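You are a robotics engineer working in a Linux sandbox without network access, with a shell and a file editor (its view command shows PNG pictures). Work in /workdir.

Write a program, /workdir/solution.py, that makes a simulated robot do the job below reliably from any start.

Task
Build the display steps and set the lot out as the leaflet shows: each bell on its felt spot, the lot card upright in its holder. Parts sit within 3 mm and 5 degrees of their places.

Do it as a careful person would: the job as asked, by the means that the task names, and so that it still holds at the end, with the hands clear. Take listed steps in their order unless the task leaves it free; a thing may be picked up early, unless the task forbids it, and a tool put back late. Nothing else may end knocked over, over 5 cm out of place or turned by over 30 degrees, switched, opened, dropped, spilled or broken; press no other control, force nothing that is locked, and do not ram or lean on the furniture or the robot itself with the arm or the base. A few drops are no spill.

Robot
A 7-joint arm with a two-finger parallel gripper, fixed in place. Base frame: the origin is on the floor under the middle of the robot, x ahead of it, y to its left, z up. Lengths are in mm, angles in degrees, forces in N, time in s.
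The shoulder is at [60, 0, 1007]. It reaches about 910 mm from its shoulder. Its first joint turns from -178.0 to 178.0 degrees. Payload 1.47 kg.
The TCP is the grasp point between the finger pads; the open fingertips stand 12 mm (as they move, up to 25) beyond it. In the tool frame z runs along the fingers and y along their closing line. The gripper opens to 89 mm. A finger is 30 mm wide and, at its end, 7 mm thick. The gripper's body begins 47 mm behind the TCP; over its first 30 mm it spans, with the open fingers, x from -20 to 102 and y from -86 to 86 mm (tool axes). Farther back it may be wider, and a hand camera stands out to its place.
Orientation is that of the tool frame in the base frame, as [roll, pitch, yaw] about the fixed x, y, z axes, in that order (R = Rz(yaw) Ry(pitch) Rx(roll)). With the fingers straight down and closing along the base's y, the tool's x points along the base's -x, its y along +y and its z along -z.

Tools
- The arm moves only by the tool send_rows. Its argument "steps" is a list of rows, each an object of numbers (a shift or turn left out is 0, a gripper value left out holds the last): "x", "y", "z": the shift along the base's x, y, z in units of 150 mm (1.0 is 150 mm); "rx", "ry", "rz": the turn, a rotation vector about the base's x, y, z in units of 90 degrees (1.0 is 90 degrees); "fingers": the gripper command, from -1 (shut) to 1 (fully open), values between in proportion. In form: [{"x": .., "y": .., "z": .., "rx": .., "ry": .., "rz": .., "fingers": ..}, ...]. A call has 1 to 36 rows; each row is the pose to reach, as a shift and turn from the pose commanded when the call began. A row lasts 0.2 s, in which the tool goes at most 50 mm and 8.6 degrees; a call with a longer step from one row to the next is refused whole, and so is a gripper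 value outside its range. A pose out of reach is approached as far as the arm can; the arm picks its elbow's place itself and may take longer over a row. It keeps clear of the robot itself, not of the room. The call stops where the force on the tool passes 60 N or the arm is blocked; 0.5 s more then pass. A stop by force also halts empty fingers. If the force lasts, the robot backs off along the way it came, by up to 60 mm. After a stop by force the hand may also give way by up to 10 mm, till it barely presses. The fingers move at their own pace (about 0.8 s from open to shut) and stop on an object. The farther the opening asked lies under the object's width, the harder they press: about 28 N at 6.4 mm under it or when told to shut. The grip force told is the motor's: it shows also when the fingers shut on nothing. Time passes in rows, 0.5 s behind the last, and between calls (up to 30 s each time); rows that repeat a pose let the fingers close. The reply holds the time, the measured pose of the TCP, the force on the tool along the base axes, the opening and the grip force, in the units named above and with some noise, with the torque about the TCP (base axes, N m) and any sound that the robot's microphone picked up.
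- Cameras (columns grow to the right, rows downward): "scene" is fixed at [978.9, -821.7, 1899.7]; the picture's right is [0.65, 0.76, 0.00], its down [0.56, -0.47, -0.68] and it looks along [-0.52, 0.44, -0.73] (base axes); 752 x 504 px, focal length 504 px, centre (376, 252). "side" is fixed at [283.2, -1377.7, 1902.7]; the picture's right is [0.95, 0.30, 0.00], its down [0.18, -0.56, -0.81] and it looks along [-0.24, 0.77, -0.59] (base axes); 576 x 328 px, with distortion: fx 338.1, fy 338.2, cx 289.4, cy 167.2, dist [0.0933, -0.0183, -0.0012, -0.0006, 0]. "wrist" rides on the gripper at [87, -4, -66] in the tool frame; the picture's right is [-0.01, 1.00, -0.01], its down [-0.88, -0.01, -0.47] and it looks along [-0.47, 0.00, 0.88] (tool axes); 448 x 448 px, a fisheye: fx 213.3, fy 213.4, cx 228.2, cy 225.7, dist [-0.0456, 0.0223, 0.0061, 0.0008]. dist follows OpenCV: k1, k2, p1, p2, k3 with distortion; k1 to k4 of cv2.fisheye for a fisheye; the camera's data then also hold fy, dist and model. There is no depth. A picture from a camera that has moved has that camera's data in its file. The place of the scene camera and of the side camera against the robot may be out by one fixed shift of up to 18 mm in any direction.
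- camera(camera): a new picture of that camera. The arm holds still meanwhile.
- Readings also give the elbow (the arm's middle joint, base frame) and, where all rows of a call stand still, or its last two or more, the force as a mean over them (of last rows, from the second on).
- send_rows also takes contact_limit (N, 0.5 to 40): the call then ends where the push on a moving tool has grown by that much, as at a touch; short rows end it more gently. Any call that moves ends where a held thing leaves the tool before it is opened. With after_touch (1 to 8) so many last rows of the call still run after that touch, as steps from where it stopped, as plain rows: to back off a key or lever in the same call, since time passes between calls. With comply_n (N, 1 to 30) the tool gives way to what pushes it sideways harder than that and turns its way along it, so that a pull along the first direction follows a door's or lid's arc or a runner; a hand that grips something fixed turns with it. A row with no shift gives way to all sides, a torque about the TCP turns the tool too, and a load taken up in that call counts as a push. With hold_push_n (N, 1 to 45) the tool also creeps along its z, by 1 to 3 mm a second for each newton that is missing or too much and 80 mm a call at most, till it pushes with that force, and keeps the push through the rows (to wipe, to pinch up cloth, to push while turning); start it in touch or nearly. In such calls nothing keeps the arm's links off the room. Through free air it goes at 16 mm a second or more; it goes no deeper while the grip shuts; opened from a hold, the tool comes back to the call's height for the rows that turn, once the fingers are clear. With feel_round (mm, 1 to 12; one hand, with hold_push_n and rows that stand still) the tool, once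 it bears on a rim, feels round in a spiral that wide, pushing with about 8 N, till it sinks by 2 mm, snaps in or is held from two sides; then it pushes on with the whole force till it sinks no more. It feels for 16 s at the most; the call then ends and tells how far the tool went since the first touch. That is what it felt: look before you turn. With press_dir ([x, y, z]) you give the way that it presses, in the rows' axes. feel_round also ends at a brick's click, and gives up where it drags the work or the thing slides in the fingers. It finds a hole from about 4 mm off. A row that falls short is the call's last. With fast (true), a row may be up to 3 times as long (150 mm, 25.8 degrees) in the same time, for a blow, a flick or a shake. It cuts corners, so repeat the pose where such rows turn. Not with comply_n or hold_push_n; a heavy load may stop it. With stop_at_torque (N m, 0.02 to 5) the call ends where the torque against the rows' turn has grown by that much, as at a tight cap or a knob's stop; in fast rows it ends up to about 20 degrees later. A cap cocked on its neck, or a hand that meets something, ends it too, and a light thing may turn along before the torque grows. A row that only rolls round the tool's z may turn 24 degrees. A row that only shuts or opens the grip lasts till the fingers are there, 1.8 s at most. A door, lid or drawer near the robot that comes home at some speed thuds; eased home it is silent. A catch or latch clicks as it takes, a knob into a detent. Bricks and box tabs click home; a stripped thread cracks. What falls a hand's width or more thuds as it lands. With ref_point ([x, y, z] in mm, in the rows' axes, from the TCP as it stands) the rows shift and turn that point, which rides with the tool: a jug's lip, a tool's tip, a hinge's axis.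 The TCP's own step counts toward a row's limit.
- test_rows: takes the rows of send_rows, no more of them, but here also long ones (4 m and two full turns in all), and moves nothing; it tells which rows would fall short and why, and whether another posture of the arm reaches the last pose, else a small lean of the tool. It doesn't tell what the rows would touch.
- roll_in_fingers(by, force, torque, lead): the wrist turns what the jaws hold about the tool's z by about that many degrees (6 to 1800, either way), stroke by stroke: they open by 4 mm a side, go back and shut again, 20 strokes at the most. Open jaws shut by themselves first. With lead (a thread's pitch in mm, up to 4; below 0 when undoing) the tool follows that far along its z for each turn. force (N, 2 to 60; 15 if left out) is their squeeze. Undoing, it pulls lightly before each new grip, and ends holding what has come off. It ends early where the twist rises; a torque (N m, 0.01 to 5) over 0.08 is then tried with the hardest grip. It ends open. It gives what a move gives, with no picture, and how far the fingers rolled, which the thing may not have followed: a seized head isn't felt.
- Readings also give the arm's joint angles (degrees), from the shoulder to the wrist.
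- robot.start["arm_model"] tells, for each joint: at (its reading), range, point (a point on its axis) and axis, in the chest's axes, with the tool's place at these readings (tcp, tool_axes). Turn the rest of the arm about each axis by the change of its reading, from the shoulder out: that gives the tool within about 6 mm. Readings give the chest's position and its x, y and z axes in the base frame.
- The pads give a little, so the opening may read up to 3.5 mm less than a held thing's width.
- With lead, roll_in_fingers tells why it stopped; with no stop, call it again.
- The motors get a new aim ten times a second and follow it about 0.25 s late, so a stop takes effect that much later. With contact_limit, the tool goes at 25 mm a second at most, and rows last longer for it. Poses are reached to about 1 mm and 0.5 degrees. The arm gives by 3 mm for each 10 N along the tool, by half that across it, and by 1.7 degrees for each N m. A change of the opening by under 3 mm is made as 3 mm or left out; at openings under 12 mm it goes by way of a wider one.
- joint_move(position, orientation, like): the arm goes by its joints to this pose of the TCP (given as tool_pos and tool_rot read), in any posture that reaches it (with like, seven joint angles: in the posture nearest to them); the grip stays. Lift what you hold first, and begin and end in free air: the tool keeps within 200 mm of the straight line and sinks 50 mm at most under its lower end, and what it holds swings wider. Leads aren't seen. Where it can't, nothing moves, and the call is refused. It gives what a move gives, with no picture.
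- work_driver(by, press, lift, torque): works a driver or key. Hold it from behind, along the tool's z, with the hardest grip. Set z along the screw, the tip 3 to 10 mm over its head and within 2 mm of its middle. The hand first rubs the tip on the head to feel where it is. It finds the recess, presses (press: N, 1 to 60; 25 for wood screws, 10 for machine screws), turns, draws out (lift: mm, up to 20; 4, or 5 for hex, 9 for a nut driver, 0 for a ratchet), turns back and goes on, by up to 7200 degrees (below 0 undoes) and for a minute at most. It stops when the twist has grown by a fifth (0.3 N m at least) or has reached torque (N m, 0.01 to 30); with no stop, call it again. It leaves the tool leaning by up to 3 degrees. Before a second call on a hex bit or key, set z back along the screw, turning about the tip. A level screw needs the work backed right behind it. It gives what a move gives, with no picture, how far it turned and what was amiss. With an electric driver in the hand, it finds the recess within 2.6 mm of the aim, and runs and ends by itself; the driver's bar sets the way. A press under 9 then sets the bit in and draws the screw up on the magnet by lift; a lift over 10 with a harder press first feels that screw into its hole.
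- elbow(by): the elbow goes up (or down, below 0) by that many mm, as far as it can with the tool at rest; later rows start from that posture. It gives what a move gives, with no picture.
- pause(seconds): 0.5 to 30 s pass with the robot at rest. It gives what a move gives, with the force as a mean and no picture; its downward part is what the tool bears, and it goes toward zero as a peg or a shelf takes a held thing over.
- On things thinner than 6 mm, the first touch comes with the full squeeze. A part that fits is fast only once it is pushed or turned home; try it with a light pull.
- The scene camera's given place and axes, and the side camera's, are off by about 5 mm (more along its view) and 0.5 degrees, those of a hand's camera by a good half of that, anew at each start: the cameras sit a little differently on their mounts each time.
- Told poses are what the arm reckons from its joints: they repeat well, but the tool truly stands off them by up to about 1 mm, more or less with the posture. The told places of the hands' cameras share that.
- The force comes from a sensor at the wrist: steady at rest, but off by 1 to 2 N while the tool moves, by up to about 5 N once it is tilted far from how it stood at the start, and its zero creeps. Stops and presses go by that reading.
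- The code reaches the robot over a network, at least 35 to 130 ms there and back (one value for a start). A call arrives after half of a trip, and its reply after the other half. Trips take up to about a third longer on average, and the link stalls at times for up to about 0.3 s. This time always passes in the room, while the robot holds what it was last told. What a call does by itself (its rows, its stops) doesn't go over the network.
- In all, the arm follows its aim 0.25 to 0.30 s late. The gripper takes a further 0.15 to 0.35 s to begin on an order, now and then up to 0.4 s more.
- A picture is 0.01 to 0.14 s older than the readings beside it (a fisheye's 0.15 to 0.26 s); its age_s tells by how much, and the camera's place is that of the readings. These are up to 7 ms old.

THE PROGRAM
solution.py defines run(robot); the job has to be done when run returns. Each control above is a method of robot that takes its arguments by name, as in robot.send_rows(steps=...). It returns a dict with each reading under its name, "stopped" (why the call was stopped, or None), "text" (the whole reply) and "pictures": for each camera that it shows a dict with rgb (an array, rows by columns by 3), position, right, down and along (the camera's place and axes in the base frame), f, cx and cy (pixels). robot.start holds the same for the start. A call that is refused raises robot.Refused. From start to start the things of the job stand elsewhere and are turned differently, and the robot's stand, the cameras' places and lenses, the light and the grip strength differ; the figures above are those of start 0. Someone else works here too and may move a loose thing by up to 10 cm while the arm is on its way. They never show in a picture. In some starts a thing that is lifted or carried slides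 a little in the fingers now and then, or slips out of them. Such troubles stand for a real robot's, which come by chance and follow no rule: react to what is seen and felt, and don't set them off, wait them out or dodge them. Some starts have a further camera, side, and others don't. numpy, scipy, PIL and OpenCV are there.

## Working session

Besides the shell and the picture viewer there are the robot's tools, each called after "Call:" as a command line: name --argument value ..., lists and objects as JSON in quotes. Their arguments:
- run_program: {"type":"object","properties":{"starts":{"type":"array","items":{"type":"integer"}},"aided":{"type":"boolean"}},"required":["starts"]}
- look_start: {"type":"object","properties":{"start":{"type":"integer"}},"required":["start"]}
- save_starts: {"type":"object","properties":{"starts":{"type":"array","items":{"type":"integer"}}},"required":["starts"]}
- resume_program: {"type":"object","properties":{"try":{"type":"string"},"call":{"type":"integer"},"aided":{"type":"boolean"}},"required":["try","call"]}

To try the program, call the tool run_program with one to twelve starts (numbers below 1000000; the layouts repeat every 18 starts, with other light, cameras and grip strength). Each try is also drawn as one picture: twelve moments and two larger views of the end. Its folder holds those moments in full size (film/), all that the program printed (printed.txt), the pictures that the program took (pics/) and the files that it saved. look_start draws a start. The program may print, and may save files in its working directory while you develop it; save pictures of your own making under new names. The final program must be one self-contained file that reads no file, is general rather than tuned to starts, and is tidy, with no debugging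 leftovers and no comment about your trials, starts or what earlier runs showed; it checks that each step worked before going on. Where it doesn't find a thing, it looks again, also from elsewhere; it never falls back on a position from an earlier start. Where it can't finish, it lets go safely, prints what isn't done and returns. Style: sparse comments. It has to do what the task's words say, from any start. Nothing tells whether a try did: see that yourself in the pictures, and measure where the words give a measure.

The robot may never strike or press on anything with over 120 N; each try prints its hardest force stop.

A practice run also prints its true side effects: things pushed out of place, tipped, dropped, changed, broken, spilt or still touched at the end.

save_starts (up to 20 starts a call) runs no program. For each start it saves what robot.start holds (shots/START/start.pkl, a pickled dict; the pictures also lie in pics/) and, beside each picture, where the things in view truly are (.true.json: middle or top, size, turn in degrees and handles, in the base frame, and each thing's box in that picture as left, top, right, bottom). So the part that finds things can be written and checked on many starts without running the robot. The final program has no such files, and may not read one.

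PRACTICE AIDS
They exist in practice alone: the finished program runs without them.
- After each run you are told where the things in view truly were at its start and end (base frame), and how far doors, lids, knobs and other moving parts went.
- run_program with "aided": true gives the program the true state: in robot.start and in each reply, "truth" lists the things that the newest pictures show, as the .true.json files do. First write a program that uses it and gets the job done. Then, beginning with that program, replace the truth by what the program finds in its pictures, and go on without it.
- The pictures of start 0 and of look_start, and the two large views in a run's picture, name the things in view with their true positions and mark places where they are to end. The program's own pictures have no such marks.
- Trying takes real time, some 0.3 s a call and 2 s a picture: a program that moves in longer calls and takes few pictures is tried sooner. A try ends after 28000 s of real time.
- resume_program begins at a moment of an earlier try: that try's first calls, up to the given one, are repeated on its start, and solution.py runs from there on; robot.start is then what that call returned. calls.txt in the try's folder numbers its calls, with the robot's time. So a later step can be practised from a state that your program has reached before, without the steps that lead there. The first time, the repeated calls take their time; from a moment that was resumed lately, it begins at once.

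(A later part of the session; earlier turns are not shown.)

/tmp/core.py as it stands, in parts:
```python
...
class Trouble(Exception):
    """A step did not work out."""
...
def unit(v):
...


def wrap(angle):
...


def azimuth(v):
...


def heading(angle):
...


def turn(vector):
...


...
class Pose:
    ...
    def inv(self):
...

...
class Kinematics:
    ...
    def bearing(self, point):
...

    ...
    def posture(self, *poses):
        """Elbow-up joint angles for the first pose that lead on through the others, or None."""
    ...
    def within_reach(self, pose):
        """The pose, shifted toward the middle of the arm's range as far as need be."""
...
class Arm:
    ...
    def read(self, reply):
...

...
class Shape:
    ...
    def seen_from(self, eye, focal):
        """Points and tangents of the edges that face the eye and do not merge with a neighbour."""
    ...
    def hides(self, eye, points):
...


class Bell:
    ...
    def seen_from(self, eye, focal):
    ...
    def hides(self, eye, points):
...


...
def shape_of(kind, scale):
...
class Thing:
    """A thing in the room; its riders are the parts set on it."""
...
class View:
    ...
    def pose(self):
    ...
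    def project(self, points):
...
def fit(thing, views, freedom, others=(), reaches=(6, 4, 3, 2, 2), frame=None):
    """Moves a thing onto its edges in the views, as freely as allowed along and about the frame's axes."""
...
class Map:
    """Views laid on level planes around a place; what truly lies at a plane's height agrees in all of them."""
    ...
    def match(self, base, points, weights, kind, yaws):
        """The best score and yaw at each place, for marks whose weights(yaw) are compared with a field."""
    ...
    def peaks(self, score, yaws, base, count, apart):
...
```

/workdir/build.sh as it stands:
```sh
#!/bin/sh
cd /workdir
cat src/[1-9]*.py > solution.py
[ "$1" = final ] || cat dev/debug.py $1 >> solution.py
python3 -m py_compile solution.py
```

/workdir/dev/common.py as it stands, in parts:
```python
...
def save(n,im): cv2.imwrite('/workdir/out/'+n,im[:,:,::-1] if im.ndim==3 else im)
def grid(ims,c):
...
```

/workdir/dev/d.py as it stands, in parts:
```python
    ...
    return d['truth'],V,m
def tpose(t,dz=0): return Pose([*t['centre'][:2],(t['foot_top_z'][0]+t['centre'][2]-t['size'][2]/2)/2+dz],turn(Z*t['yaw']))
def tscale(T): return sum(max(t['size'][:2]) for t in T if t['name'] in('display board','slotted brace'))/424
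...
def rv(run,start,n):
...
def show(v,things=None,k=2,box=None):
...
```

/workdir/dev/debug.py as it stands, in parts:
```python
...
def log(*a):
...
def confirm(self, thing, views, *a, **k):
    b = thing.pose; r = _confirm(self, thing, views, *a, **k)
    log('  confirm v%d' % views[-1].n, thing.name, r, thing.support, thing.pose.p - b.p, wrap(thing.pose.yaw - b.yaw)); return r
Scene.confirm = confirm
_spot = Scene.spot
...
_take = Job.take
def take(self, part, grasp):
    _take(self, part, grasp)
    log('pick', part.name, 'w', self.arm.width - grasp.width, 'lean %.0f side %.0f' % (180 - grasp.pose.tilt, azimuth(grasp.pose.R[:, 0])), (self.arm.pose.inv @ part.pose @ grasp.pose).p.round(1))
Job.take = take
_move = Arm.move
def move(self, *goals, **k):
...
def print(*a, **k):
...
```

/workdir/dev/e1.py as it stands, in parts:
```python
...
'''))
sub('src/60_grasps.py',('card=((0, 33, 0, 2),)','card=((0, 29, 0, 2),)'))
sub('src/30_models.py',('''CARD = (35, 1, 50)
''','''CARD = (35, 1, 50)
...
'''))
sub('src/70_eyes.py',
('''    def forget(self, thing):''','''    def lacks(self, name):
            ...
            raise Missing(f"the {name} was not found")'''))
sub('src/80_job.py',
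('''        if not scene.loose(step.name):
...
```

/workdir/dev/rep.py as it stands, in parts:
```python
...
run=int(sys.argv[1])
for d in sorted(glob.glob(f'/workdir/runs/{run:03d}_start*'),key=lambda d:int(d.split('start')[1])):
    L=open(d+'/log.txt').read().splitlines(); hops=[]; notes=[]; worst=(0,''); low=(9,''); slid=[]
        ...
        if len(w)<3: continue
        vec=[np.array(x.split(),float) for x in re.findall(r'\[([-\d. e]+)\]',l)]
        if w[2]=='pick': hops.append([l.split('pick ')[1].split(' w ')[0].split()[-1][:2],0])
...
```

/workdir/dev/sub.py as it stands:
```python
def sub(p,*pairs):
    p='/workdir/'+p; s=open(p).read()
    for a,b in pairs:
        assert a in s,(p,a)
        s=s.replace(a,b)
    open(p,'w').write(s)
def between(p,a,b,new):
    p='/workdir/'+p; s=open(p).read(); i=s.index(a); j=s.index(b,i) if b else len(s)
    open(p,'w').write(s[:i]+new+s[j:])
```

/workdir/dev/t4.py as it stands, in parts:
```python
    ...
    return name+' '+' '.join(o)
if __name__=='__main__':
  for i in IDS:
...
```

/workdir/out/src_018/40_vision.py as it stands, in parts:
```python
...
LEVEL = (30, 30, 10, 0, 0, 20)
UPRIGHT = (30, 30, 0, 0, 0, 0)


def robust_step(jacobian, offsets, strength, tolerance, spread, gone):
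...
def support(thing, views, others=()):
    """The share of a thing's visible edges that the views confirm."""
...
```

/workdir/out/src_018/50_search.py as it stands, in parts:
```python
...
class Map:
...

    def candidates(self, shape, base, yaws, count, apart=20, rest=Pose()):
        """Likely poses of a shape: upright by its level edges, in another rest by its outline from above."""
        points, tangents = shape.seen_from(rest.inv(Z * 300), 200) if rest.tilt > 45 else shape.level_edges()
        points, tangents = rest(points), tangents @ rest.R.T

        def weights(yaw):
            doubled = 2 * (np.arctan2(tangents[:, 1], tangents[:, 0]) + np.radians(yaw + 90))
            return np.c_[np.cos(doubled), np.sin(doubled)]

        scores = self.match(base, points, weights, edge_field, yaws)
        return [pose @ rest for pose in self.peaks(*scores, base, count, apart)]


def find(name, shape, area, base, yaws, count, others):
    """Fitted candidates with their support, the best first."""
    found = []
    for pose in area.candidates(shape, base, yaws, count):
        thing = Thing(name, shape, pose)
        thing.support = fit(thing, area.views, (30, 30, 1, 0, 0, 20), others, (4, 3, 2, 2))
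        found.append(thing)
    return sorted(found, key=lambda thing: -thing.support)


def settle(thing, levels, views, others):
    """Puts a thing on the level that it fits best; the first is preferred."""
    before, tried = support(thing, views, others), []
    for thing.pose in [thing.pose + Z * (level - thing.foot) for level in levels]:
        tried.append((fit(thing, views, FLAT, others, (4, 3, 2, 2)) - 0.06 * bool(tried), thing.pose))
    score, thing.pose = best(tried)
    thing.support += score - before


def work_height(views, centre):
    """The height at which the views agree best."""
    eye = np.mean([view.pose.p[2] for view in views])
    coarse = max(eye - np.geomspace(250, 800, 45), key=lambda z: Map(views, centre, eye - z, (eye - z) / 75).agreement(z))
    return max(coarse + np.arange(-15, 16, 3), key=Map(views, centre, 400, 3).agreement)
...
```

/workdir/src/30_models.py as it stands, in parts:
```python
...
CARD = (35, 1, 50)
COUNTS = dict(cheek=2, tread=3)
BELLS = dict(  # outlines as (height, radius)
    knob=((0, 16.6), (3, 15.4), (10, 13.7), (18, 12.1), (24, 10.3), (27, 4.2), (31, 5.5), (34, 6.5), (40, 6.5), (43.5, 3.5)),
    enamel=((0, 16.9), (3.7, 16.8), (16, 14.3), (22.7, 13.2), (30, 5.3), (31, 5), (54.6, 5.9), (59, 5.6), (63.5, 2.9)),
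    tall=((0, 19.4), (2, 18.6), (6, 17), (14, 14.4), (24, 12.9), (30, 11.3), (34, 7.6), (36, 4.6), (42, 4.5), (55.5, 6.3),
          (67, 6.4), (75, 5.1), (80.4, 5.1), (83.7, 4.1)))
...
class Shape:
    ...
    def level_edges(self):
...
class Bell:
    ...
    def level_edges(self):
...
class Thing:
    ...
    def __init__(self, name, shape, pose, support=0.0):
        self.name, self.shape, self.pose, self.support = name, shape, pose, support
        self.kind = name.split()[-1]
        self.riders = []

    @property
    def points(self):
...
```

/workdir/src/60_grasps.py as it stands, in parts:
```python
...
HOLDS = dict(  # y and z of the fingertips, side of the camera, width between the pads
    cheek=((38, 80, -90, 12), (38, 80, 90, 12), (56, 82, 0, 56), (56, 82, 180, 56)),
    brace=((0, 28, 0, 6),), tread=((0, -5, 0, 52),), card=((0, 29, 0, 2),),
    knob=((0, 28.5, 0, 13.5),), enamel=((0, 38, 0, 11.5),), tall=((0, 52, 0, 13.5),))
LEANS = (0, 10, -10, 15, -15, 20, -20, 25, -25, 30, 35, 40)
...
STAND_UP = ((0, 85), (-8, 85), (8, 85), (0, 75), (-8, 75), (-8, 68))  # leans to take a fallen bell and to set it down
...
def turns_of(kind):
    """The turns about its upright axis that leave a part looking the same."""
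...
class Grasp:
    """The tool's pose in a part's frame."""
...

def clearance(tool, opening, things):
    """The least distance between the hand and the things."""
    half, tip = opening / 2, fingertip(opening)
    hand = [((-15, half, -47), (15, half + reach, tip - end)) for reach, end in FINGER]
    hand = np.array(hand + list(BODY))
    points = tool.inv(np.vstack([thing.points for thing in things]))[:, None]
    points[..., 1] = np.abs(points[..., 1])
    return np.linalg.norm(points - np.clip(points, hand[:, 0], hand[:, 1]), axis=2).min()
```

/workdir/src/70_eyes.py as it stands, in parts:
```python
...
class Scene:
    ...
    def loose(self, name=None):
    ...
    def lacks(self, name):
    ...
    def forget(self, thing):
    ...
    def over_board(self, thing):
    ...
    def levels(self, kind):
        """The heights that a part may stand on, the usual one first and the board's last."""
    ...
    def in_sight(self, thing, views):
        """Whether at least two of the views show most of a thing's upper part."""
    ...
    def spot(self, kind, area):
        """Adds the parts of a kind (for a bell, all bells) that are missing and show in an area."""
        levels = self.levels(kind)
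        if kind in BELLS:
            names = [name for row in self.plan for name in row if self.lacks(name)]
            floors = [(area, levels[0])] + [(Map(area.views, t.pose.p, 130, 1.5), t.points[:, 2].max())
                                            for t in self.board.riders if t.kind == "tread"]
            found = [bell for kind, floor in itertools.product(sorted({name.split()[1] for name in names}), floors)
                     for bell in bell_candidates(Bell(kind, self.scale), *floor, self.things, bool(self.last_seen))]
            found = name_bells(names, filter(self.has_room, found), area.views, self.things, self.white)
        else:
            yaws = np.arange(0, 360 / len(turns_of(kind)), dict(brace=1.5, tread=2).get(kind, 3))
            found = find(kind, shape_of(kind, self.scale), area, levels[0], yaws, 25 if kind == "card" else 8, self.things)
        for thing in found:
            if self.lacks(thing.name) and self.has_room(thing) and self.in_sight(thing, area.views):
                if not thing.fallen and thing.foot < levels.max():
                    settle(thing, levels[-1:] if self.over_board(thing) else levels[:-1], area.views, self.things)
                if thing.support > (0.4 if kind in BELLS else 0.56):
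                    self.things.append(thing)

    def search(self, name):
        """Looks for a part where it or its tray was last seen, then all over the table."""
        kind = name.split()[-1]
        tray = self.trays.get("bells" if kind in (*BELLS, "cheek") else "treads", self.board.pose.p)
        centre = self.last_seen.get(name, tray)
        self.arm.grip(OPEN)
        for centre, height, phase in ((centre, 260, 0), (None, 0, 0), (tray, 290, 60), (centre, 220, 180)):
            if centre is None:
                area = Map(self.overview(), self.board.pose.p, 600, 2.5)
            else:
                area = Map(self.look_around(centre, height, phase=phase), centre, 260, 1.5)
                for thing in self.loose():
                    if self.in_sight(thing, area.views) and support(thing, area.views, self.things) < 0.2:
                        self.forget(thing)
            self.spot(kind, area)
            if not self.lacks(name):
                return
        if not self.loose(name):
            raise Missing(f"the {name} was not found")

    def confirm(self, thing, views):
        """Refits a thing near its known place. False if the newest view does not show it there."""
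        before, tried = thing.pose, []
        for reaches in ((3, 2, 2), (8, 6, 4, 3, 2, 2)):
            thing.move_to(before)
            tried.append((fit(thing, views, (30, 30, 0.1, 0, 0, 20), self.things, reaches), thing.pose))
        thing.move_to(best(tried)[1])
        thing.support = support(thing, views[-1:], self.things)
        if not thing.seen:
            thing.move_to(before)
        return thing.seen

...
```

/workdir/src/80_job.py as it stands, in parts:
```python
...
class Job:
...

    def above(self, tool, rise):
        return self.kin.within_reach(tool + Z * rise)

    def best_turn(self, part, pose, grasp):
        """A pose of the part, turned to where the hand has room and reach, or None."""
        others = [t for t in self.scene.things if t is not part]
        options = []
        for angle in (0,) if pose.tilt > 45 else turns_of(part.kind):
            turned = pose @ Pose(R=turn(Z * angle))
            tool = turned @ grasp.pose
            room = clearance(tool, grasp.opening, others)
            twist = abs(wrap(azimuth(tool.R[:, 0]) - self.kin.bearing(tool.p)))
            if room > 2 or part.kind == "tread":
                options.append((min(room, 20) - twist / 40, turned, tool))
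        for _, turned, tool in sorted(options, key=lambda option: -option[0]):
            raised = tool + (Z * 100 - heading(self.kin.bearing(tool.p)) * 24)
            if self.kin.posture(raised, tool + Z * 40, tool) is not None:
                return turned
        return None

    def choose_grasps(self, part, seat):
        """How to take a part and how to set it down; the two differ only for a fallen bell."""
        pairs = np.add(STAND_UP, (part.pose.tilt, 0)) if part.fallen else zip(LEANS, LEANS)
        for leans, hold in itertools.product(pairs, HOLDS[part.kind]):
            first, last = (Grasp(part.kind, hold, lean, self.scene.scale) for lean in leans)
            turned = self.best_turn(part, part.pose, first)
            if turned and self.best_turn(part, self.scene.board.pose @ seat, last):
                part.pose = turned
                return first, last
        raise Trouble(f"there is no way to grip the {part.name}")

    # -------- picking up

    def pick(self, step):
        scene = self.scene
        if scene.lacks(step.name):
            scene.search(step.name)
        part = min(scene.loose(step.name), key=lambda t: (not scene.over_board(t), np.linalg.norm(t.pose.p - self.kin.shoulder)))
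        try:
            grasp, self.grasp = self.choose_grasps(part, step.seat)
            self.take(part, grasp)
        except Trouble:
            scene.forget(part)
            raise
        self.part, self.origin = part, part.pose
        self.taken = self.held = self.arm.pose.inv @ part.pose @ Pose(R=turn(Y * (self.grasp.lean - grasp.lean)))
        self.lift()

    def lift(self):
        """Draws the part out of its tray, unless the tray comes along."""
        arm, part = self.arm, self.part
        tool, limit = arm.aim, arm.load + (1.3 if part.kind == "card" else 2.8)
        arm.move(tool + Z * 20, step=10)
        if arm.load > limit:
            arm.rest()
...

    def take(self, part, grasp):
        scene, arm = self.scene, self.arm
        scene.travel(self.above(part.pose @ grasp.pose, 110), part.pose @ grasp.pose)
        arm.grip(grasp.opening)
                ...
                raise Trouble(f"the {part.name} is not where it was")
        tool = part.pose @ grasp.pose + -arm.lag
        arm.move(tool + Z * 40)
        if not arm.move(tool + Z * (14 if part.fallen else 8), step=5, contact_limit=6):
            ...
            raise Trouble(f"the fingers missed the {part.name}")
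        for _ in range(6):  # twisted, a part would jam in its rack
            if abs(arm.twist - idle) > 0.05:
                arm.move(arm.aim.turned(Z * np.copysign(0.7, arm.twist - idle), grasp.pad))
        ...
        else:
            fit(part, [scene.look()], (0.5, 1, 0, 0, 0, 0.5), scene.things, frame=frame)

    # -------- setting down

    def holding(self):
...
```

```bash
cd /workdir && ./build.sh; cd runs; for s in 33 36; do grep -B6 "stuck" 019_start$s/log.txt | cut -c1-110; c=$(grep -B3 "stuck" 019_start$s/log.txt | grep pick | awk '{print substr($2,2)}'); awk -v c=$c '$1>=c-6 && $1<=c+3' 019_start$s/replies.txt | sed 's/| joint angles.*//; s/tool_rot[^|]*|//' | cut -c1-250; done; grep -h "pick\|touch None" 019_*/log.txt | grep -B4 "pick tread" | grep "None\|tread" | cut -c1-70
```

```text
 143.4 c89 DROP cheek [-72.  56. 160.]
 143.4 c90 TEXT heard: thud
 156.2 c101 VIEWS cheek 22 [697.  48. 911.]
 162.8 c106   confirm v25 tread True 0.88 [ 0.04 -0.19 -0.04] -0.01
 165.7 c109   confirm v26 tread True 0.88 [ 0.02 -0.02 -0.11] 0.02
 176.6 c118 pick tread w -0.03 lean 0 side 0 [-0.1 -0.3  0.6]
 184.3 c123 PRINT tread the tread was stuck in its rack
112 send_rows {} time_s: 170.2 | tool_pos: [314.4, 406.7, 784.3] |  contact_force: [0.6, -0.6, 0.1] | mean force: [0.52, -0.67, -0.14] | wrist_torque: [0.09, 0.07, -0.01] | grip_width: 50.4 | finger_force: 0.0 
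113 send_rows {'contact_limit': 6} time_s: 171.7 | tool_pos: [314.7, 407.1, 776.6] |  contact_force: [0.3, -0.8, -0.1] | wrist_torque: [0.12, 0.05, 0.0] | grip_width: 50.4 | finger_force: 0.0 
114 send_rows {} time_s: 173.4 | tool_pos: [314.8, 407.3, 776.8] |  contact_force: [0.2, -0.5, 2.7] | mean force: [0.36, -0.73, 1.11] | wrist_torque: [-0.08, 0.01, -0.02] | grip_width: 49.2 | finger_force: 27.6 
115 pause {'seconds': 0.5} time_s: 174.6 | tool_pos: [314.6, 407.1, 776.8] |  contact_force: [-0.6, -1.4, 3.6] | mean force: [0.25, -0.75, 2.73] | wrist_torque: [0.32, 0.2, 0.08] | grip_width: 49.2 | finger_force: 27.5 
116 send_rows {} time_s: 175.4 | tool_pos: [314.8, 407.2, 776.8] |  contact_force: [0.7, 0.4, 2.6] | wrist_torque: [-0.09, -0.01, 0.03] | grip_width: 49.2 | finger_force: 27.1 
117 pause {'seconds': 0.5} time_s: 176.6 | tool_pos: [314.7, 407.2, 776.7] |  contact_force: [0.0, -1.2, 3.7] | mean force: [0.4, -0.68, 3.0] | wrist_torque: [-0.12, 0.03, -0.05] | grip_width: 49.2 | finger_force: 27.4 
118 camera {'camera': 'wrist'} taken
119 send_rows {} time_s: 177.9 | tool_pos: [314.8, 406.4, 796.3] |  contact_force: [0.5, -0.4, -0.6] | wrist_torque: [0.06, 0.08, 0.0] | grip_width: 49.2 | finger_force: 27.6 
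120 pause {'seconds': 0.5} time_s: 179.0 | tool_pos: [314.9, 406.5, 796.2] |  contact_force: [0.7, -0.7, -0.5] | mean force: [0.65, -0.55, -0.53] | wrist_torque: [0.09, 0.09, 0.0] | grip_width: 49.2 | finger_force: 26.9 
121 send_rows {} time_s: 180.7 | tool_pos: [315.0, 406.8, 776.9] |  contact_force: [0.5, -0.8, 0.6] | wrist_torque: [-0.02, 0.05, -0.01] | grip_width: 49.2 | finger_force: 27.4 
 163.8 c115 pick tread w -0.16 lean 0 side 0 [-0.3 -0.1  0.5]
 169.8 c119 DROP tread [118. -69. 160.]
 182.4 c131 VIEWS tread 28 [278. 363. 913.]
 187.4 c135   confirm v31 tread True 0.89 [-0.86 -0.58 -0.03] 0.01
 189.9 c138   confirm v32 tread True 0.88 [ 0.24  0.01 -0.  ] -0.02
 200.0 c147 pick tread w -0.16 lean 0 side 0 [-0.5 -0.3  0.7]
 206.7 c152 PRINT tread the tread was stuck in its rack
141 send_rows {} time_s: 193.9 | tool_pos: [210.4, 481.4, 778.3] |  contact_force: [0.3, 0.3, -0.3] | mean force: [0.11, 0.25, -0.31] | wrist_torque: [-0.04, 0.05, -0.01] | grip_width: 52.0 | finger_force: 0.1 
142 send_rows {'contact_limit': 6} time_s: 195.3 | tool_pos: [210.5, 481.9, 770.9] |  contact_force: [0.3, 0.2, -0.6] | wrist_torque: [-0.03, 0.05, 0.0] | grip_width: 52.0 | finger_force: 0.0 
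143 send_rows {} time_s: 197.2 | tool_pos: [210.6, 482.0, 771.1] |  contact_force: [0.3, -0.8, 3.3] | mean force: [0.17, -0.04, 0.99] | wrist_torque: [-0.02, -0.07, -0.08] | grip_width: 50.4 | finger_force: 26.4 
144 pause {'seconds': 0.5} time_s: 198.2 | tool_pos: [210.5, 481.9, 771.1] |  contact_force: [0.7, 0.5, 1.3] | mean force: [0.24, -0.18, 2.56] | wrist_torque: [0.06, 0.11, -0.06] | grip_width: 50.4 | finger_force: 26.7 
145 send_rows {} time_s: 199.0 | tool_pos: [210.6, 481.9, 771.1] |  contact_force: [0.4, -0.9, 3.3] | wrist_torque: [-0.02, 0.07, 0.01] | grip_width: 50.4 | finger_force: 26.8 
146 pause {'seconds': 0.5} time_s: 200.0 | tool_pos: [210.6, 481.9, 771.1] |  contact_force: [-0.4, 0.0, 4.3] | mean force: [0.1, -0.12, 2.58] | wrist_torque: [-0.47, -0.13, -0.06] | grip_width: 50.4 | finger_force: 27.6 
147 camera {'camera': 'wrist'} taken
148 send_rows {} time_s: 201.0 | tool_pos: [210.1, 480.5, 790.2] |  contact_force: [0.1, 0.2, -1.0] | wrist_torque: [-0.03, 0.01, 0.0] | grip_width: 50.4 | finger_force: 26.9 
149 pause {'seconds': 0.5} time_s: 202.1 | tool_pos: [210.2, 480.8, 790.4] |  contact_force: [0.2, 0.2, -1.1] | mean force: [0.15, 0.16, -1.11] | wrist_torque: [-0.03, 0.04, 0.0] | grip_width: 50.4 | finger_force: 27.0 
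150 send_rows {} time_s: 203.8 | tool_pos: [210.2, 481.5, 771.2] |  contact_force: [-0.2, -0.4, 0.5] | wrist_torque: [0.08, 0.01, 0.0] | grip_width: 50.4 | finger_force: 26.7 
 175.8 c116 pick tread w 0.18 lean 0 side 0 [-0.2 -0.4  0.2]
 212.1 c147 pick tread w -0.32 lean 0 side 0 [-0.6 -0.3  0.2]
 150.7 c95 pick tread w -0.02 lean 0 side 0 [ 0.1 -0.2  0.2]
 173.7 c115 pick tread w -0.02 lean 0 side 0 [ 0.5 -0.1 -0. ]
 144.2 c92 pick tread w -0.12 lean 0 side 0 [-0.   0.5  0.9]
 179.2 c122 pick tread w -0.12 lean 0 side 0 [ 0.1  0.4 -0.4]
 176.6 c118 pick tread w -0.03 lean 0 side 0 [-0.1 -0.3  0.6]
 203.5 c140 pick tread w -0.03 lean 0 side 0 [-0.6  0.3  0. ]
 170.1 c114 pick tread w -0.12 lean 0 side 0 [-0.3 -0.   0.3]
 204.6 c144 pick tread w -0.12 lean 0 side 0 [-0.2 -0.1 -0.1]
 144.7 c91 pick tread w -0.39 lean 0 side 0 [-0.4  0.  -0.5]
 181.7 c122 pick tread w -0.39 lean 0 side 0 [0.4 0.3 0. ]
 163.8 c115 pick tread w -0.16 lean 0 side 0 [-0.3 -0.1  0.5]
 200.0 c147 pick tread w -0.16 lean 0 side 0 [-0.5 -0.3  0.7]
 171.1 c112 touch None [0.6 0.3 6.3] 
 174.3 c115 touch None [-0.2  0.   6.6] 
 181.3 c122 pick tread w -0.05 lean 0 side 0 [ 0.4 -0.8 -0.2]
 215.8 c152 pick tread w -0.05 lean 0 side 0 [ 0.4 -0.3  0.1]
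```

```bash
cd /workdir/dev && cat > drops.py <<'E'
from d import *
import re
def drops(runs=(19,)):
  for run in runs:
    for dd in sorted(glob.glob(f'/workdir/runs/{run:03d}_start*')):
        st=int(dd.split('start')[1])
        for l in open(dd+'/log.txt'):
            w=l.split(); vec=[np.array(x.split(),float) for x in re.findall(r'\[([-\d. e]+)\]',l)]
            if w[2:3]==['DROP']: fall=vec[0]
            if w[2:3]==['VIEWS']:
                V=[rv(run,st,int(w[4])+k) for k in range(3)]; kind=w[3]
                T={tuple(t['centre']):t for v in V for t in v.truth if kind in t['name']}
                yield run,st,kind,fall,vec[0],V,sorted(T.values(),key=lambda t:np.linalg.norm((t['centre']-vec[0])[:2]))
if __name__=='__main__':
    ims={}
    for run,st,kind,fall,c,V,T in drops():
        print(st,kind,fall,[(t['tilt'],t['foot_top_z'][0]-round(V[0].board.pose.p[2])) for t in T[:2]])
        p=np.array(T[0]['centre']) if T else np.r_[c[:2],V[0].board.pose.p[2]]
        q=V[1].project(p).clip(100,347)//1; im=show(V[1],[],1.5,(q[0]-100,q[1]-100,q[0]+100,q[1]+100)); cv2.putText(im,str(st),(60,16),0,.6,(255,0,0),2); ims.setdefault(kind,[]).append(im)
    save('a.png',grid(ims['cheek']+ims['card'],5))
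E
python3 drops.py | sort -k2,2 -s
```

```text
30 brace [ 123. -383.  160.] [(0, 0.0)]
32 brace [ -1.   0. 102.] [(0, -9.0)]
33 brace [  0.  -0. 101.] [(0, -9.0)]
34 brace [ 0.  0. 83.] [(80, 2.0)]
35 brace [ -1.   0. 109.] [(0, -9.0)]
36 brace [ 52. -91. 160.] [(89, -1.0)]
37 brace [  85. -150.  160.] [(92, -4.0)]
30 card [ 23. -85. 160.] []
32 card [155. -52. 159.] []
33 card [ -0.  -0. 194.] []
34 card [-0. -0. 71.] []
35 card [115. -86. 160.] []
37 card [   8. -117.  160.] []
30 cheek [-166.  187.  160.] [(82, -16.0), (0, -9.0)]
30 cheek [-24.  -0. 157.] [(90, 1.0), (82, -16.0)]
31 cheek [-12.  -1. 102.] [(31, -5.0), (11, -9.0)]
32 cheek [-84.  36. 161.] [(40, 0.0), (12, -9.0)]
33 cheek [-177.   99.  160.] [(90, 1.0), (0, -9.0)]
33 cheek [-72.  56. 160.] [(102, -19.0), (90, 1.0)]
34 cheek [-24.  -4. 169.] [(90, -8.0), (0, -8.0)]
34 cheek [-58. -14. 194.] [(0, -8.0), (90, -8.0)]
35 cheek [-48.  -6. 194.] [(90, 2.0), (11, -9.0)]
36 cheek [-12.  -0.  82.] [(53, -7.0), (0, -10.0)]
36 cheek [-365.  119.  160.] [(90, 0.0), (53, -7.0)]
37 cheek [-196.  278.  160.] [(0, 0.0), (0, -10.0)]
37 cheek [-24.   4. 160.] [(0, -9.0), (0, 0.0)]
30 tread [ 148. -183.  161.] [(3, 4.0), (0, -2.0)]
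30 tread [ -0.  -0. 102.] [(0, -2.0), (0, -2.0)]
31 tread [  87. -131.  160.] [(26, -15.0), (0, -1.0)]
32 tread [  0.   0. 122.] [(0, -1.0), (0, -1.0)]
32 tread [  0.   0. 183.] [(0, -1.0), (0, -1.0)]
33 tread [ -0.  -0. 123.] [(0, -1.0), (0, -1.0)]
34 tread [-1. -1. 91.] [(0, -1.0), (0, -1.0)]
34 tread [ -0.  -0. 108.] [(0, -1.0), (0, -1.0)]
35 tread [ 286. -209.  160.] [(12, 1.0), (0, -1.0)]
35 tread [ 139. -196.  160.] [(13, -9.0), (12, 1.0)]
36 tread [118. -69. 160.] [(180, 0.0), (0, -2.0)]
37 tread [ -1.  -1. 135.] [(0, -2.0), (0, -2.0)]
37 tread [ 207. -266.  161.] [(172, -2.0), (0, -2.0)]
```

View /workdir/out/a.png

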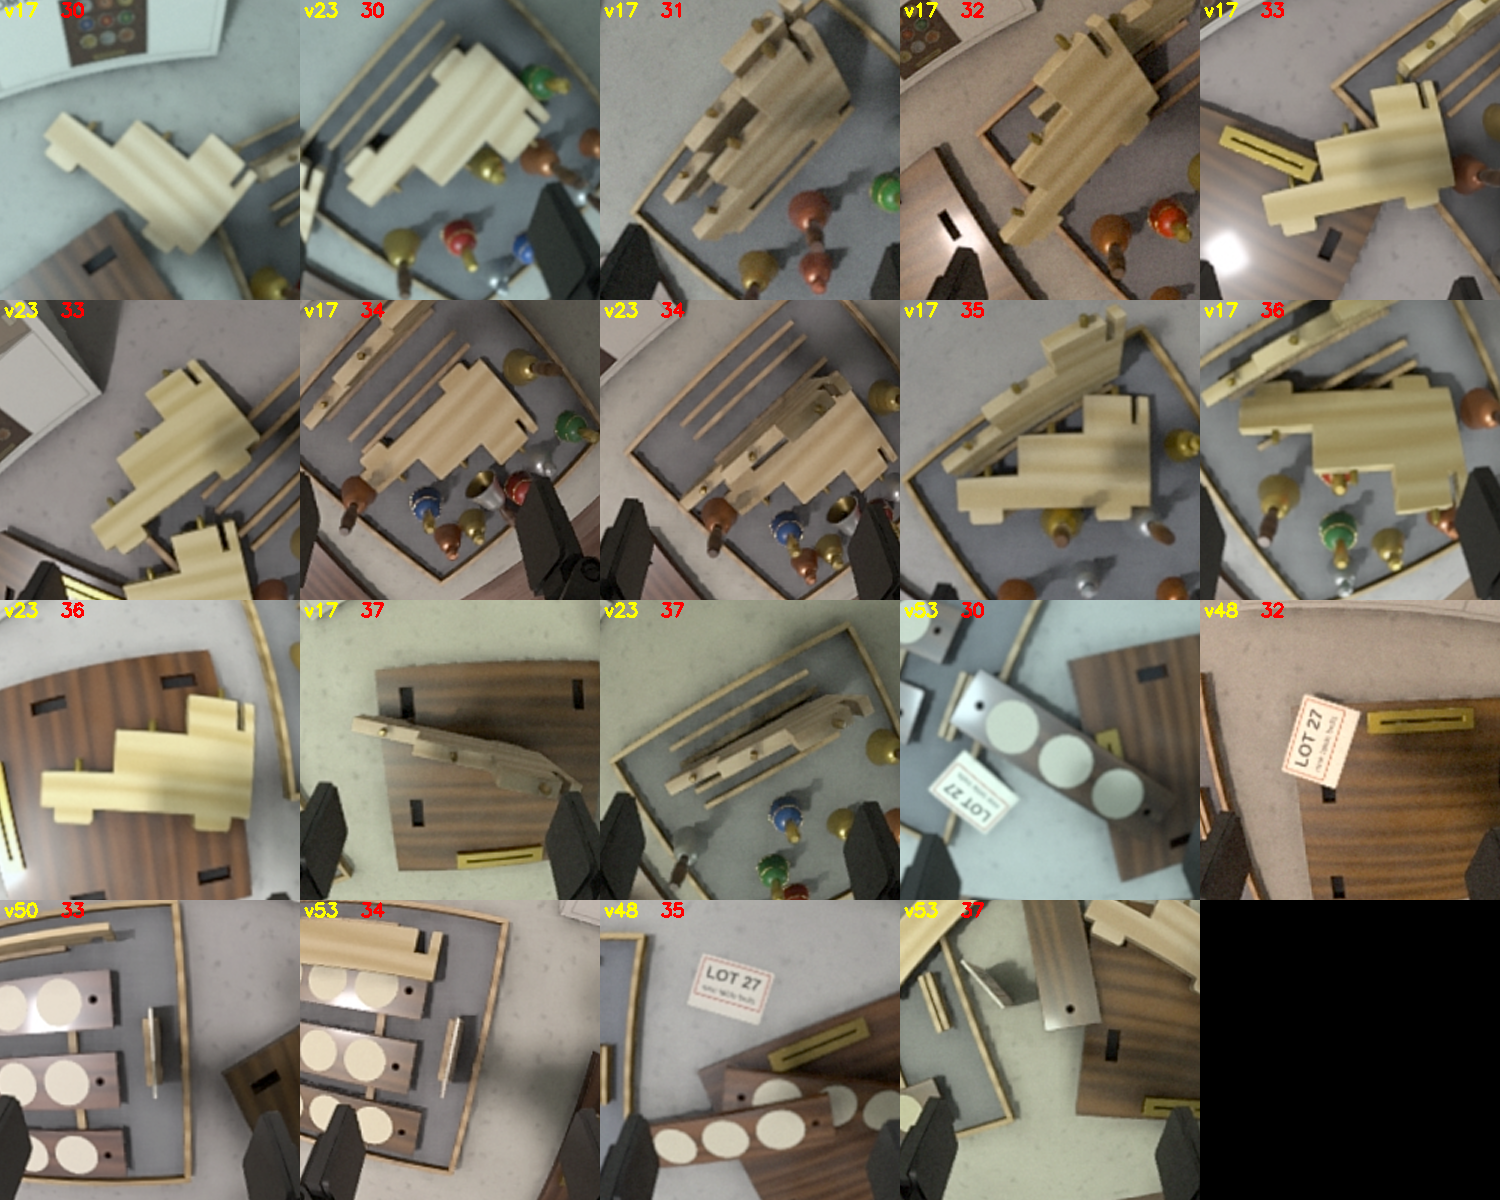

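```bash
cd /workdir/dev && python3 - <<'E'
from sub import *
sub('src/80_job.py',
('''            self.take(part, grasp)
        except''','''            tare = self.take(part, grasp)
        except'''),
('''        self.lift()

    def lift(self):''','''        self.lift(tare + (1.3 if part.kind == "card" else 3))

    def lift(self, limit):'''),
('''        arm, part = self.arm, self.part
        tool, limit = arm.aim, arm.load + (1.3 if part.kind == "card" else 2.8)
''','''        arm, part, tool = self.arm, self.part, self.arm.aim
'''),
('''    def take(self, part, grasp):
''','''    def take(self, part, grasp):
        """Closes the fingers on a part. Tells the load that the empty hand read."""
'''),
('''        tool = part.pose @ grasp.pose + -arm.lag
        arm.move(tool + Z * 40)''','''        tool, tare = part.pose @ grasp.pose + -arm.lag, arm.load
        arm.move(tool + Z * 40)'''),
('''        for _ in range(6):  # twisted, a part would jam in its rack
            if abs(arm.twist - idle) > 0.05:''','''        for _ in range(6):
            if part.kind == "card" and abs(arm.twist - idle) > 0.05:  # twisted, it would jam in its rack'''),
('''scene.things, frame=frame)

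    # -------- setting down''','''scene.things, frame=frame)
        return tare

    # -------- setting down'''))
sub('dev/debug.py',('''    _take(self, part, grasp)
''','''    r = _take(self, part, grasp)
'''),('''Job.take = take''','''    return r
Job.take = take'''))
E
cat > t36.py <<'E'
from drops import *
import sys
FREE=(30,30,20,15,15,15)
def cands(area,shape,base,yaws,count,rest):
    eye=rest.inv(Z*300); points,tangents=shape.seen_from(eye,200); keep=~shape.hides(eye,points)
    points,tangents=rest(points[keep]),tangents[keep]@rest.R.T; keep=np.abs(tangents[:,2])<0.9; points,tangents=points[keep],tangents[keep]
    points[:,2]=np.round(points[:,2]/6)*6
    def weights(yaw):
        doubled = 2 * (np.arctan2(tangents[:, 1], tangents[:, 0]) + np.radians(yaw + 90))
        return np.c_[np.cos(doubled), np.sin(doubled)]
    return [p@rest for p in area.peaks(*area.match(base,points,weights,edge_field,yaws),base,count,12)]
ims=[]
for run,st,kind,fall,c,V,T in drops():
    if kind!=sys.argv[1] or T[0]['tilt'] in(0,172,180): continue
    t0=time.time(); s=V[0].s; shape=shape_of(kind,s); area=Map(V,c,220,2.5); z=V[0].board.pose.p[2]; res=[]
    tilts=dict(cheek=[Y*r*k for r in (12,32,55,90) for k in (1,-1)],tread=[0*X,X*25,Y*12,Y*25],brace=[X*90,X*20])[kind]
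    for tilt in tilts:
        rest=Pose(R=turn(tilt)); P=rest(shape.points); rest=rest+-np.r_[P.mean(0)[:2],P[:,2].min()]
        for base in (-12,2):
            for k,pose in enumerate(cands(area,shape,z+base,range(0,360,4),3,rest)):
                t=Thing(kind,shape,pose); t.support=fit(t,V,FREE,V[0].things,(10,8,6,5,4,3,2,2),Pose(t.points.mean(0)))
                res.append((t.support,tilt.sum(),base,k,t))
    res.sort(key=lambda r:-r[0]); err=lambda t:np.linalg.norm(t.pose(Z*HALF[kind]*s)-T[0]['centre'])+abs(t.pose.tilt-T[0]['tilt'])/2
    good=[r for r in res if err(r[4])<4]; bad=[r for r in res if min(np.linalg.norm(r[4].pose(Z*HALF[kind]*s)-x['centre']) for x in T)>6]
    print(st,T[0]['tilt'],'good',len(good),good and '%.2f %.1f'%(good[0][0],err(good[0][4])),[tuple(map(int,r[1:4])) for r in good[:4]],'bad %.2f %.0f'%(bad[0][0],err(bad[0][4])),'%.0fs'%(time.time()-t0),flush=True)
E
python3 t36.py cheek & python3 t36.py tread > /tmp/o1; python3 t36.py brace >> /tmp/o1; wait; cat /tmp/o1
```

```text
30 82 good 4 0.69 0.9 [(-90, 2, 0), (-90, -12, 0), (-55, -12, 0), (-32, -12, 1)] bad 0.50 263 50s
30 90 good 3 0.74 0.7 [(90, 2, 0), (90, -12, 1), (55, -12, 0)] bad 0.40 8 50s
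31 31 good 3 0.69 1.7 [(-32, -12, 0), (-32, 2, 0), (32, -12, 2)] bad 0.42 99 51s
32 40 good 4 0.74 1.2 [(-32, 2, 0), (-32, -12, 0), (-55, 2, 1), (-55, 2, 0)] bad 0.37 57 53s
33 90 good 3 0.74 1.5 [(-90, 2, 0), (-55, -12, 0), (-90, -12, 0)] bad 0.46 152 51s
33 102 good 3 0.74 3.1 [(-90, 2, 1), (-55, -12, 2), (-90, -12, 0)] bad 0.43 129 50s
34 90 good 3 0.74 0.6 [(90, -12, 0), (90, 2, 0), (55, -12, 0)] bad 0.53 23 48s
35 90 good 3 0.73 0.7 [(-90, 2, 0), (-90, -12, 0), (-55, -12, 0)] bad 0.56 17 50s
36 53 good 4 0.79 1.5 [(55, -12, 0), (55, 2, 0), (32, -12, 0), (-55, 2, 0)] bad 0.43 112 52s
36 90 good 3 0.69 0.6 [(-55, -12, 0), (-90, 2, 0), (-90, -12, 0)] bad 0.51 18 52s
30 3 good 8 0.74 1.1 [(25, 2, 0), (0, -12, 0), (0, 2, 0), (25, -12, 0)] bad 0.60 231 18s
31 26 good 2 0.90 2.4 [(12, 2, 0), (25, -12, 0)] bad 0.60 52 18s
35 12 good 7 0.75 1.4 [(25, -12, 0), (25, 2, 0), (12, 2, 0), (25, -12, 0)] bad 0.51 125 17s
35 13 good 7 0.82 0.6 [(0, 2, 0), (12, 2, 0), (25, -12, 0), (12, -12, 0)] bad 0.55 49 18s
34 80 good 1 0.74 1.4 [(90, 2, 0)] bad 0.61 36 4s
36 89 good 1 0.76 2.1 [(90, 2, 0)] bad 0.65 165 4s
37 92 good 2 0.79 3.7 [(90, 2, 0), (90, -12, 0)] bad 0.57 148 4s
```

```bash
cd /workdir/dev && python3 - <<'E'
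from sub import *
sub('src/30_models.py',
('''        self.riders = []
''','''        self.riders = []
        self.askew = False  # after a fall it may rest on anything
'''),
('''COUNTS = dict(cheek=2, tread=3)
''','''COUNTS = dict(cheek=2, tread=3)
TUMBLES = dict(  # turns from which a fallen part is looked for
    cheek=[Y * roll for roll in (-90, -42, -12, 12, 42, 90)], brace=[X * 15], tread=[X * 0, X * 25, Y * 18])
'''))
sub('src/40_vision.py',('''UPRIGHT = (30, 30, 0, 0, 0, 0)
''','''UPRIGHT = (30, 30, 0, 0, 0, 0)
LOOSE = (30, 30, 20, 15, 15, 15)
'''))
sub('src/50_search.py',
('''apart=20, rest=Pose()):''','''apart=20, rest=None):'''),
('''        points, tangents = shape.seen_from(rest.inv(Z * 300), 200) if rest.tilt > 45 else shape.level_edges()
        points, tangents = rest(points), tangents @ rest.R.T
''','''        if rest is None:
            rest, (points, tangents) = Pose(), shape.level_edges()
        else:
            eye = rest.inv(Z * 300)
            points, tangents = shape.seen_from(eye, 200)
            keep = ~shape.hides(eye, points) & (np.abs(tangents @ rest.R[2]) < 0.9)
            points, tangents = rest(points[keep]), tangents[keep] @ rest.R.T
'''),
('''    """Fitted candidates with their support, the best first."""
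    found = []
''','''    """Fitted candidates for a part that stands upright."""
'''),
('''(4, 3, 2, 2))
        found.append(thing)
    return sorted(found, key=lambda thing: -thing.support)
''','''(4, 3, 2, 2))
        yield thing


def find_tumbled(name, shape, area, levels, others):
    """Fitted candidates for a part that may lie or lean anyhow."""
    for tumble, base in itertools.product(TUMBLES[name], levels.max() + np.array([-12, 2])):
        points = shape.points @ turn(tumble).T
        rest = Pose(-np.r_[points.mean(0)[:2], points[:, 2].min()], turn(tumble))
        for pose in area.candidates(shape, base, range(0, 360, 4), 3, 12, rest):
            thing = Thing(name, shape, pose)
            thing.support = fit(thing, area.views, LOOSE, others, (10, 8, 6, 5, 4, 3, 2, 2), Pose(thing.points.mean(0)))
            thing.askew = thing.pose.tilt > 2.5 or np.abs(levels - thing.pose.p[2]).min() > 2.5
            if not thing.askew:
                thing.pose = Pose(thing.pose.p, turn(Z * thing.pose.yaw))
            if thing.support > 0.62:
                yield thing
'''))
sub('src/70_eyes.py',
('''            found = find(kind, shape_of(kind, self.scale), area, levels[0], yaws, 25 if kind == "card" else 8, self.things)
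        for thing in found:''','''            shape = shape_of(kind, self.scale)
            found = list(find(kind, shape, area, levels[0], yaws, 25 if kind == "card" else 8, self.things))
            if kind in TUMBLES and kind in self.last_seen:
                found += find_tumbled(kind, shape, Map(area.views, self.last_seen[kind], 260, 2.5), levels, self.things)
        for thing in sorted(found, key=lambda t: -t.support):'''),
('''if not thing.fallen and thing.foot''','''if not (thing.fallen or thing.askew) and thing.foot'''),
('''            if centre is None:
''','''            gone = []
            if centre is None:
'''),
('''                for thing in self.loose():
                    if self.in_sight(thing, area.views) and support(thing, area.views, self.things) < 0.2:
                        self.forget(thing)
            self.spot(kind, area)
''','''                gone = [t for t in self.loose() if self.in_sight(t, area.views)
                        and support(t, area.views, self.things) < (0.2 if t.kind in BELLS else 0.4)]
            for thing in gone:
                self.forget(thing)
            for wanted in [name] + [t.name for t in gone]:
                if self.lacks(wanted):
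                    self.spot(wanted.split()[-1], area)
'''),
('''        before, tried = thing.pose, []
        for reaches''','''        before, tried = thing.pose, []
        freedom = LOOSE if thing.askew else (30, 30, 0.1, 0, 0, 20)
        for reaches'''),
('''fit(thing, views, (30, 30, 0.1, 0, 0, 20), self''','''fit(thing, views, freedom, self'''))
sub('src/60_grasps.py',
('''BODY = ''','''SIDEWAYS = (85, 75, 65, 55, 50)  # leans to stand a fallen cheek up
PARKING = (14, 19, 0)  # where on the board it is stood
BODY = '''),
('''def clearance(tool, opening, things):
    """The least distance between the hand and the things."""
''','''def upward(tool):
    """The steepest way up between the pads."""
    return unit(Z - tool.R[:, 1] * tool.R[2, 1])


def clearance(tool, opening, things):
    """The least distance between the hand and the things, or its body and the level of the first of them."""
'''),
('''    return np.linalg.norm(points - np.clip(points, hand[:, 0], hand[:, 1]), axis=2).min()
''','''    corners = [corner for (x0, _, z0), (x1, y, z1) in BODY for corner in itertools.product((x0, x1), (-y, y), (z0, z1))]
    height = tool(corners)[:, 2].min() - things[0].pose.p[2]
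    return min(height, np.linalg.norm(points - np.clip(points, hand[:, 0], hand[:, 1]), axis=2).min())
'''))
between('src/80_job.py','    def above(self','    def lift(self','''    def above(self, tool, rise):
        return self.kin.within_reach(tool + upward(tool) * rise)

    def best_turn(self, part, pose, grasp, angles):
        """A pose of the part, turned to where the hand has room and reach, or None."""
        others = [t for t in self.scene.things if t is not part]
        options = []
        for angle in angles:
            turned = pose @ Pose(R=turn(Z * angle))
            tool = turned @ grasp.pose
            room = clearance(tool + upward(tool) * 14 * part.askew, grasp.opening, others)
            twist = abs(wrap(azimuth(tool.R[:, 0]) - self.kin.bearing(tool.p)))
            if room > 2 or part.kind == "tread" and not part.askew:
                options.append((min(room, 20) - twist / 40, turned, tool))
        for _, turned, tool in sorted(options, key=lambda option: -option[0]):
            raised = tool + (Z * 100 - heading(self.kin.bearing(tool.p)) * 24)
            if self.kin.posture(raised, tool + Z * 40, tool) is not None:
                return turned
        return None

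    def choose_grasps(self, part, seat):
        """How to take a part, how to set it down (another way for a fallen bell), and where it may be left meanwhile."""
        kind, scale = part.kind, self.scene.scale
        pairs, angles = zip(LEANS, LEANS), turns_of(kind)
        parked = part.fallen and kind == "cheek"
        if parked:
            pairs = [(lean, lean) for lean in sorted(SIDEWAYS, key=lambda lean: abs(lean - part.pose.tilt))]
            seat, angles = Pose(np.array(PARKING) * scale), range(0, 360, 15)
        elif part.fallen and kind in BELLS:
            pairs = np.add(STAND_UP, (part.pose.tilt, 0))
        for leans, hold in itertools.product(pairs, HOLDS[kind]):
            first, last = (Grasp(kind, hold, lean, scale) for lean in leans)
            turned = self.best_turn(part, part.pose, first, (0,) if part.fallen else angles)
            target = turned and self.best_turn(part, self.scene.board.pose @ seat, last, angles)
            if target:
                part.pose = turned
                return first, last, target if parked else turned
        return None

    # -------- picking up

    def pick(self, step):
        scene = self.scene
        if scene.lacks(step.name):
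            scene.search(step.name)
        for part in sorted(scene.loose(step.name), key=lambda t: (
                not (t.askew or scene.over_board(t)), -round(t.pose.tilt), np.linalg.norm(t.pose.p - self.kin.shoulder))):
            choice = self.choose_grasps(part, step.seat)
            if choice:
                break
        try:
            if not choice:
                raise Trouble(f"there is no way to grip the {part.name}")
            grasp, self.grasp, place = choice
            tare = self.take(part, grasp)
        except Trouble:
            scene.forget(part)
            raise
        self.part, self.origin = part, part.pose
        if self.parking:
            self.origin, part.askew = place, False
        self.taken = self.held = self.arm.pose.inv @ part.pose @ Pose(R=turn(Y * (self.grasp.lean - grasp.lean)))
        self.lift(tare + (1.3 if part.kind == "card" else 3))

''')
E
sed -n '/def take/,/def holding/p' ../src/80_job.py
```

```text
    def take(self, part, grasp):
        """Closes the fingers on a part. Tells the load that the empty hand read."""
        scene, arm = self.scene, self.arm
        scene.travel(self.above(part.pose @ grasp.pose, 110), part.pose @ grasp.pose)
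        arm.grip(grasp.opening)
        views = []
        for rise in (110, 45):
            arm.move(self.above(part.pose @ grasp.pose, rise), step=20)
            views.append(scene.look())
            if not scene.confirm(part, views):
                raise Trouble(f"the {part.name} is not where it was")
        tool, tare = part.pose @ grasp.pose + -arm.lag, arm.load
        arm.move(tool + Z * 40)
        if not arm.move(tool + Z * (14 if part.fallen else 8), step=5, contact_limit=6):
            raise Trouble(f"the fingers met something above the {part.name}")
        shifts = (0,)
        if part.kind == "tread":  # the gaps beside it only take nearly shut fingers, which may have to nudge it aside
            arm.grip(grasp.width + 1)
            inward = np.sign((scene.trays.get("treads", tool.p) - tool.p) @ tool.R[:, 1])
            shifts = (0, 4 * inward, -3 * inward)
        for shift in shifts:
            aside = tool.R[:, 1] * shift
            arm.move(tool + (aside + Z * (arm.aim.p[2] - tool.p[2])), step=2, contact_limit=6)
            if arm.move(tool + aside, step=2, contact_limit=6):
                break
            arm.move(Pose(arm.pose.p + Z, tool.R))
        part.pose, idle = part.pose + aside, arm.twist
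        arm.grip(0)
        arm.rest()
        if abs(arm.width - grasp.width) > min(3, 0.6 * grasp.width):
            arm.grip(grasp.opening)
            raise Trouble(f"the fingers missed the {part.name}")
        for _ in range(6):
            if part.kind == "card" and abs(arm.twist - idle) > 0.05:  # twisted, it would jam in its rack
                arm.move(arm.aim.turned(Z * np.copysign(0.7, arm.twist - idle), grasp.pad))
        frame = grasp.frame(arm.pose)
        if part.kind in BELLS:
            part.pose = part.pose + frame.R @ Y * -frame.inv(part.pose.p)[1]
        else:
            fit(part, [scene.look()], (0.5, 1, 0, 0, 0, 0.5), scene.things, frame=frame)
        return tare

    # -------- setting down

    def holding(self):
```

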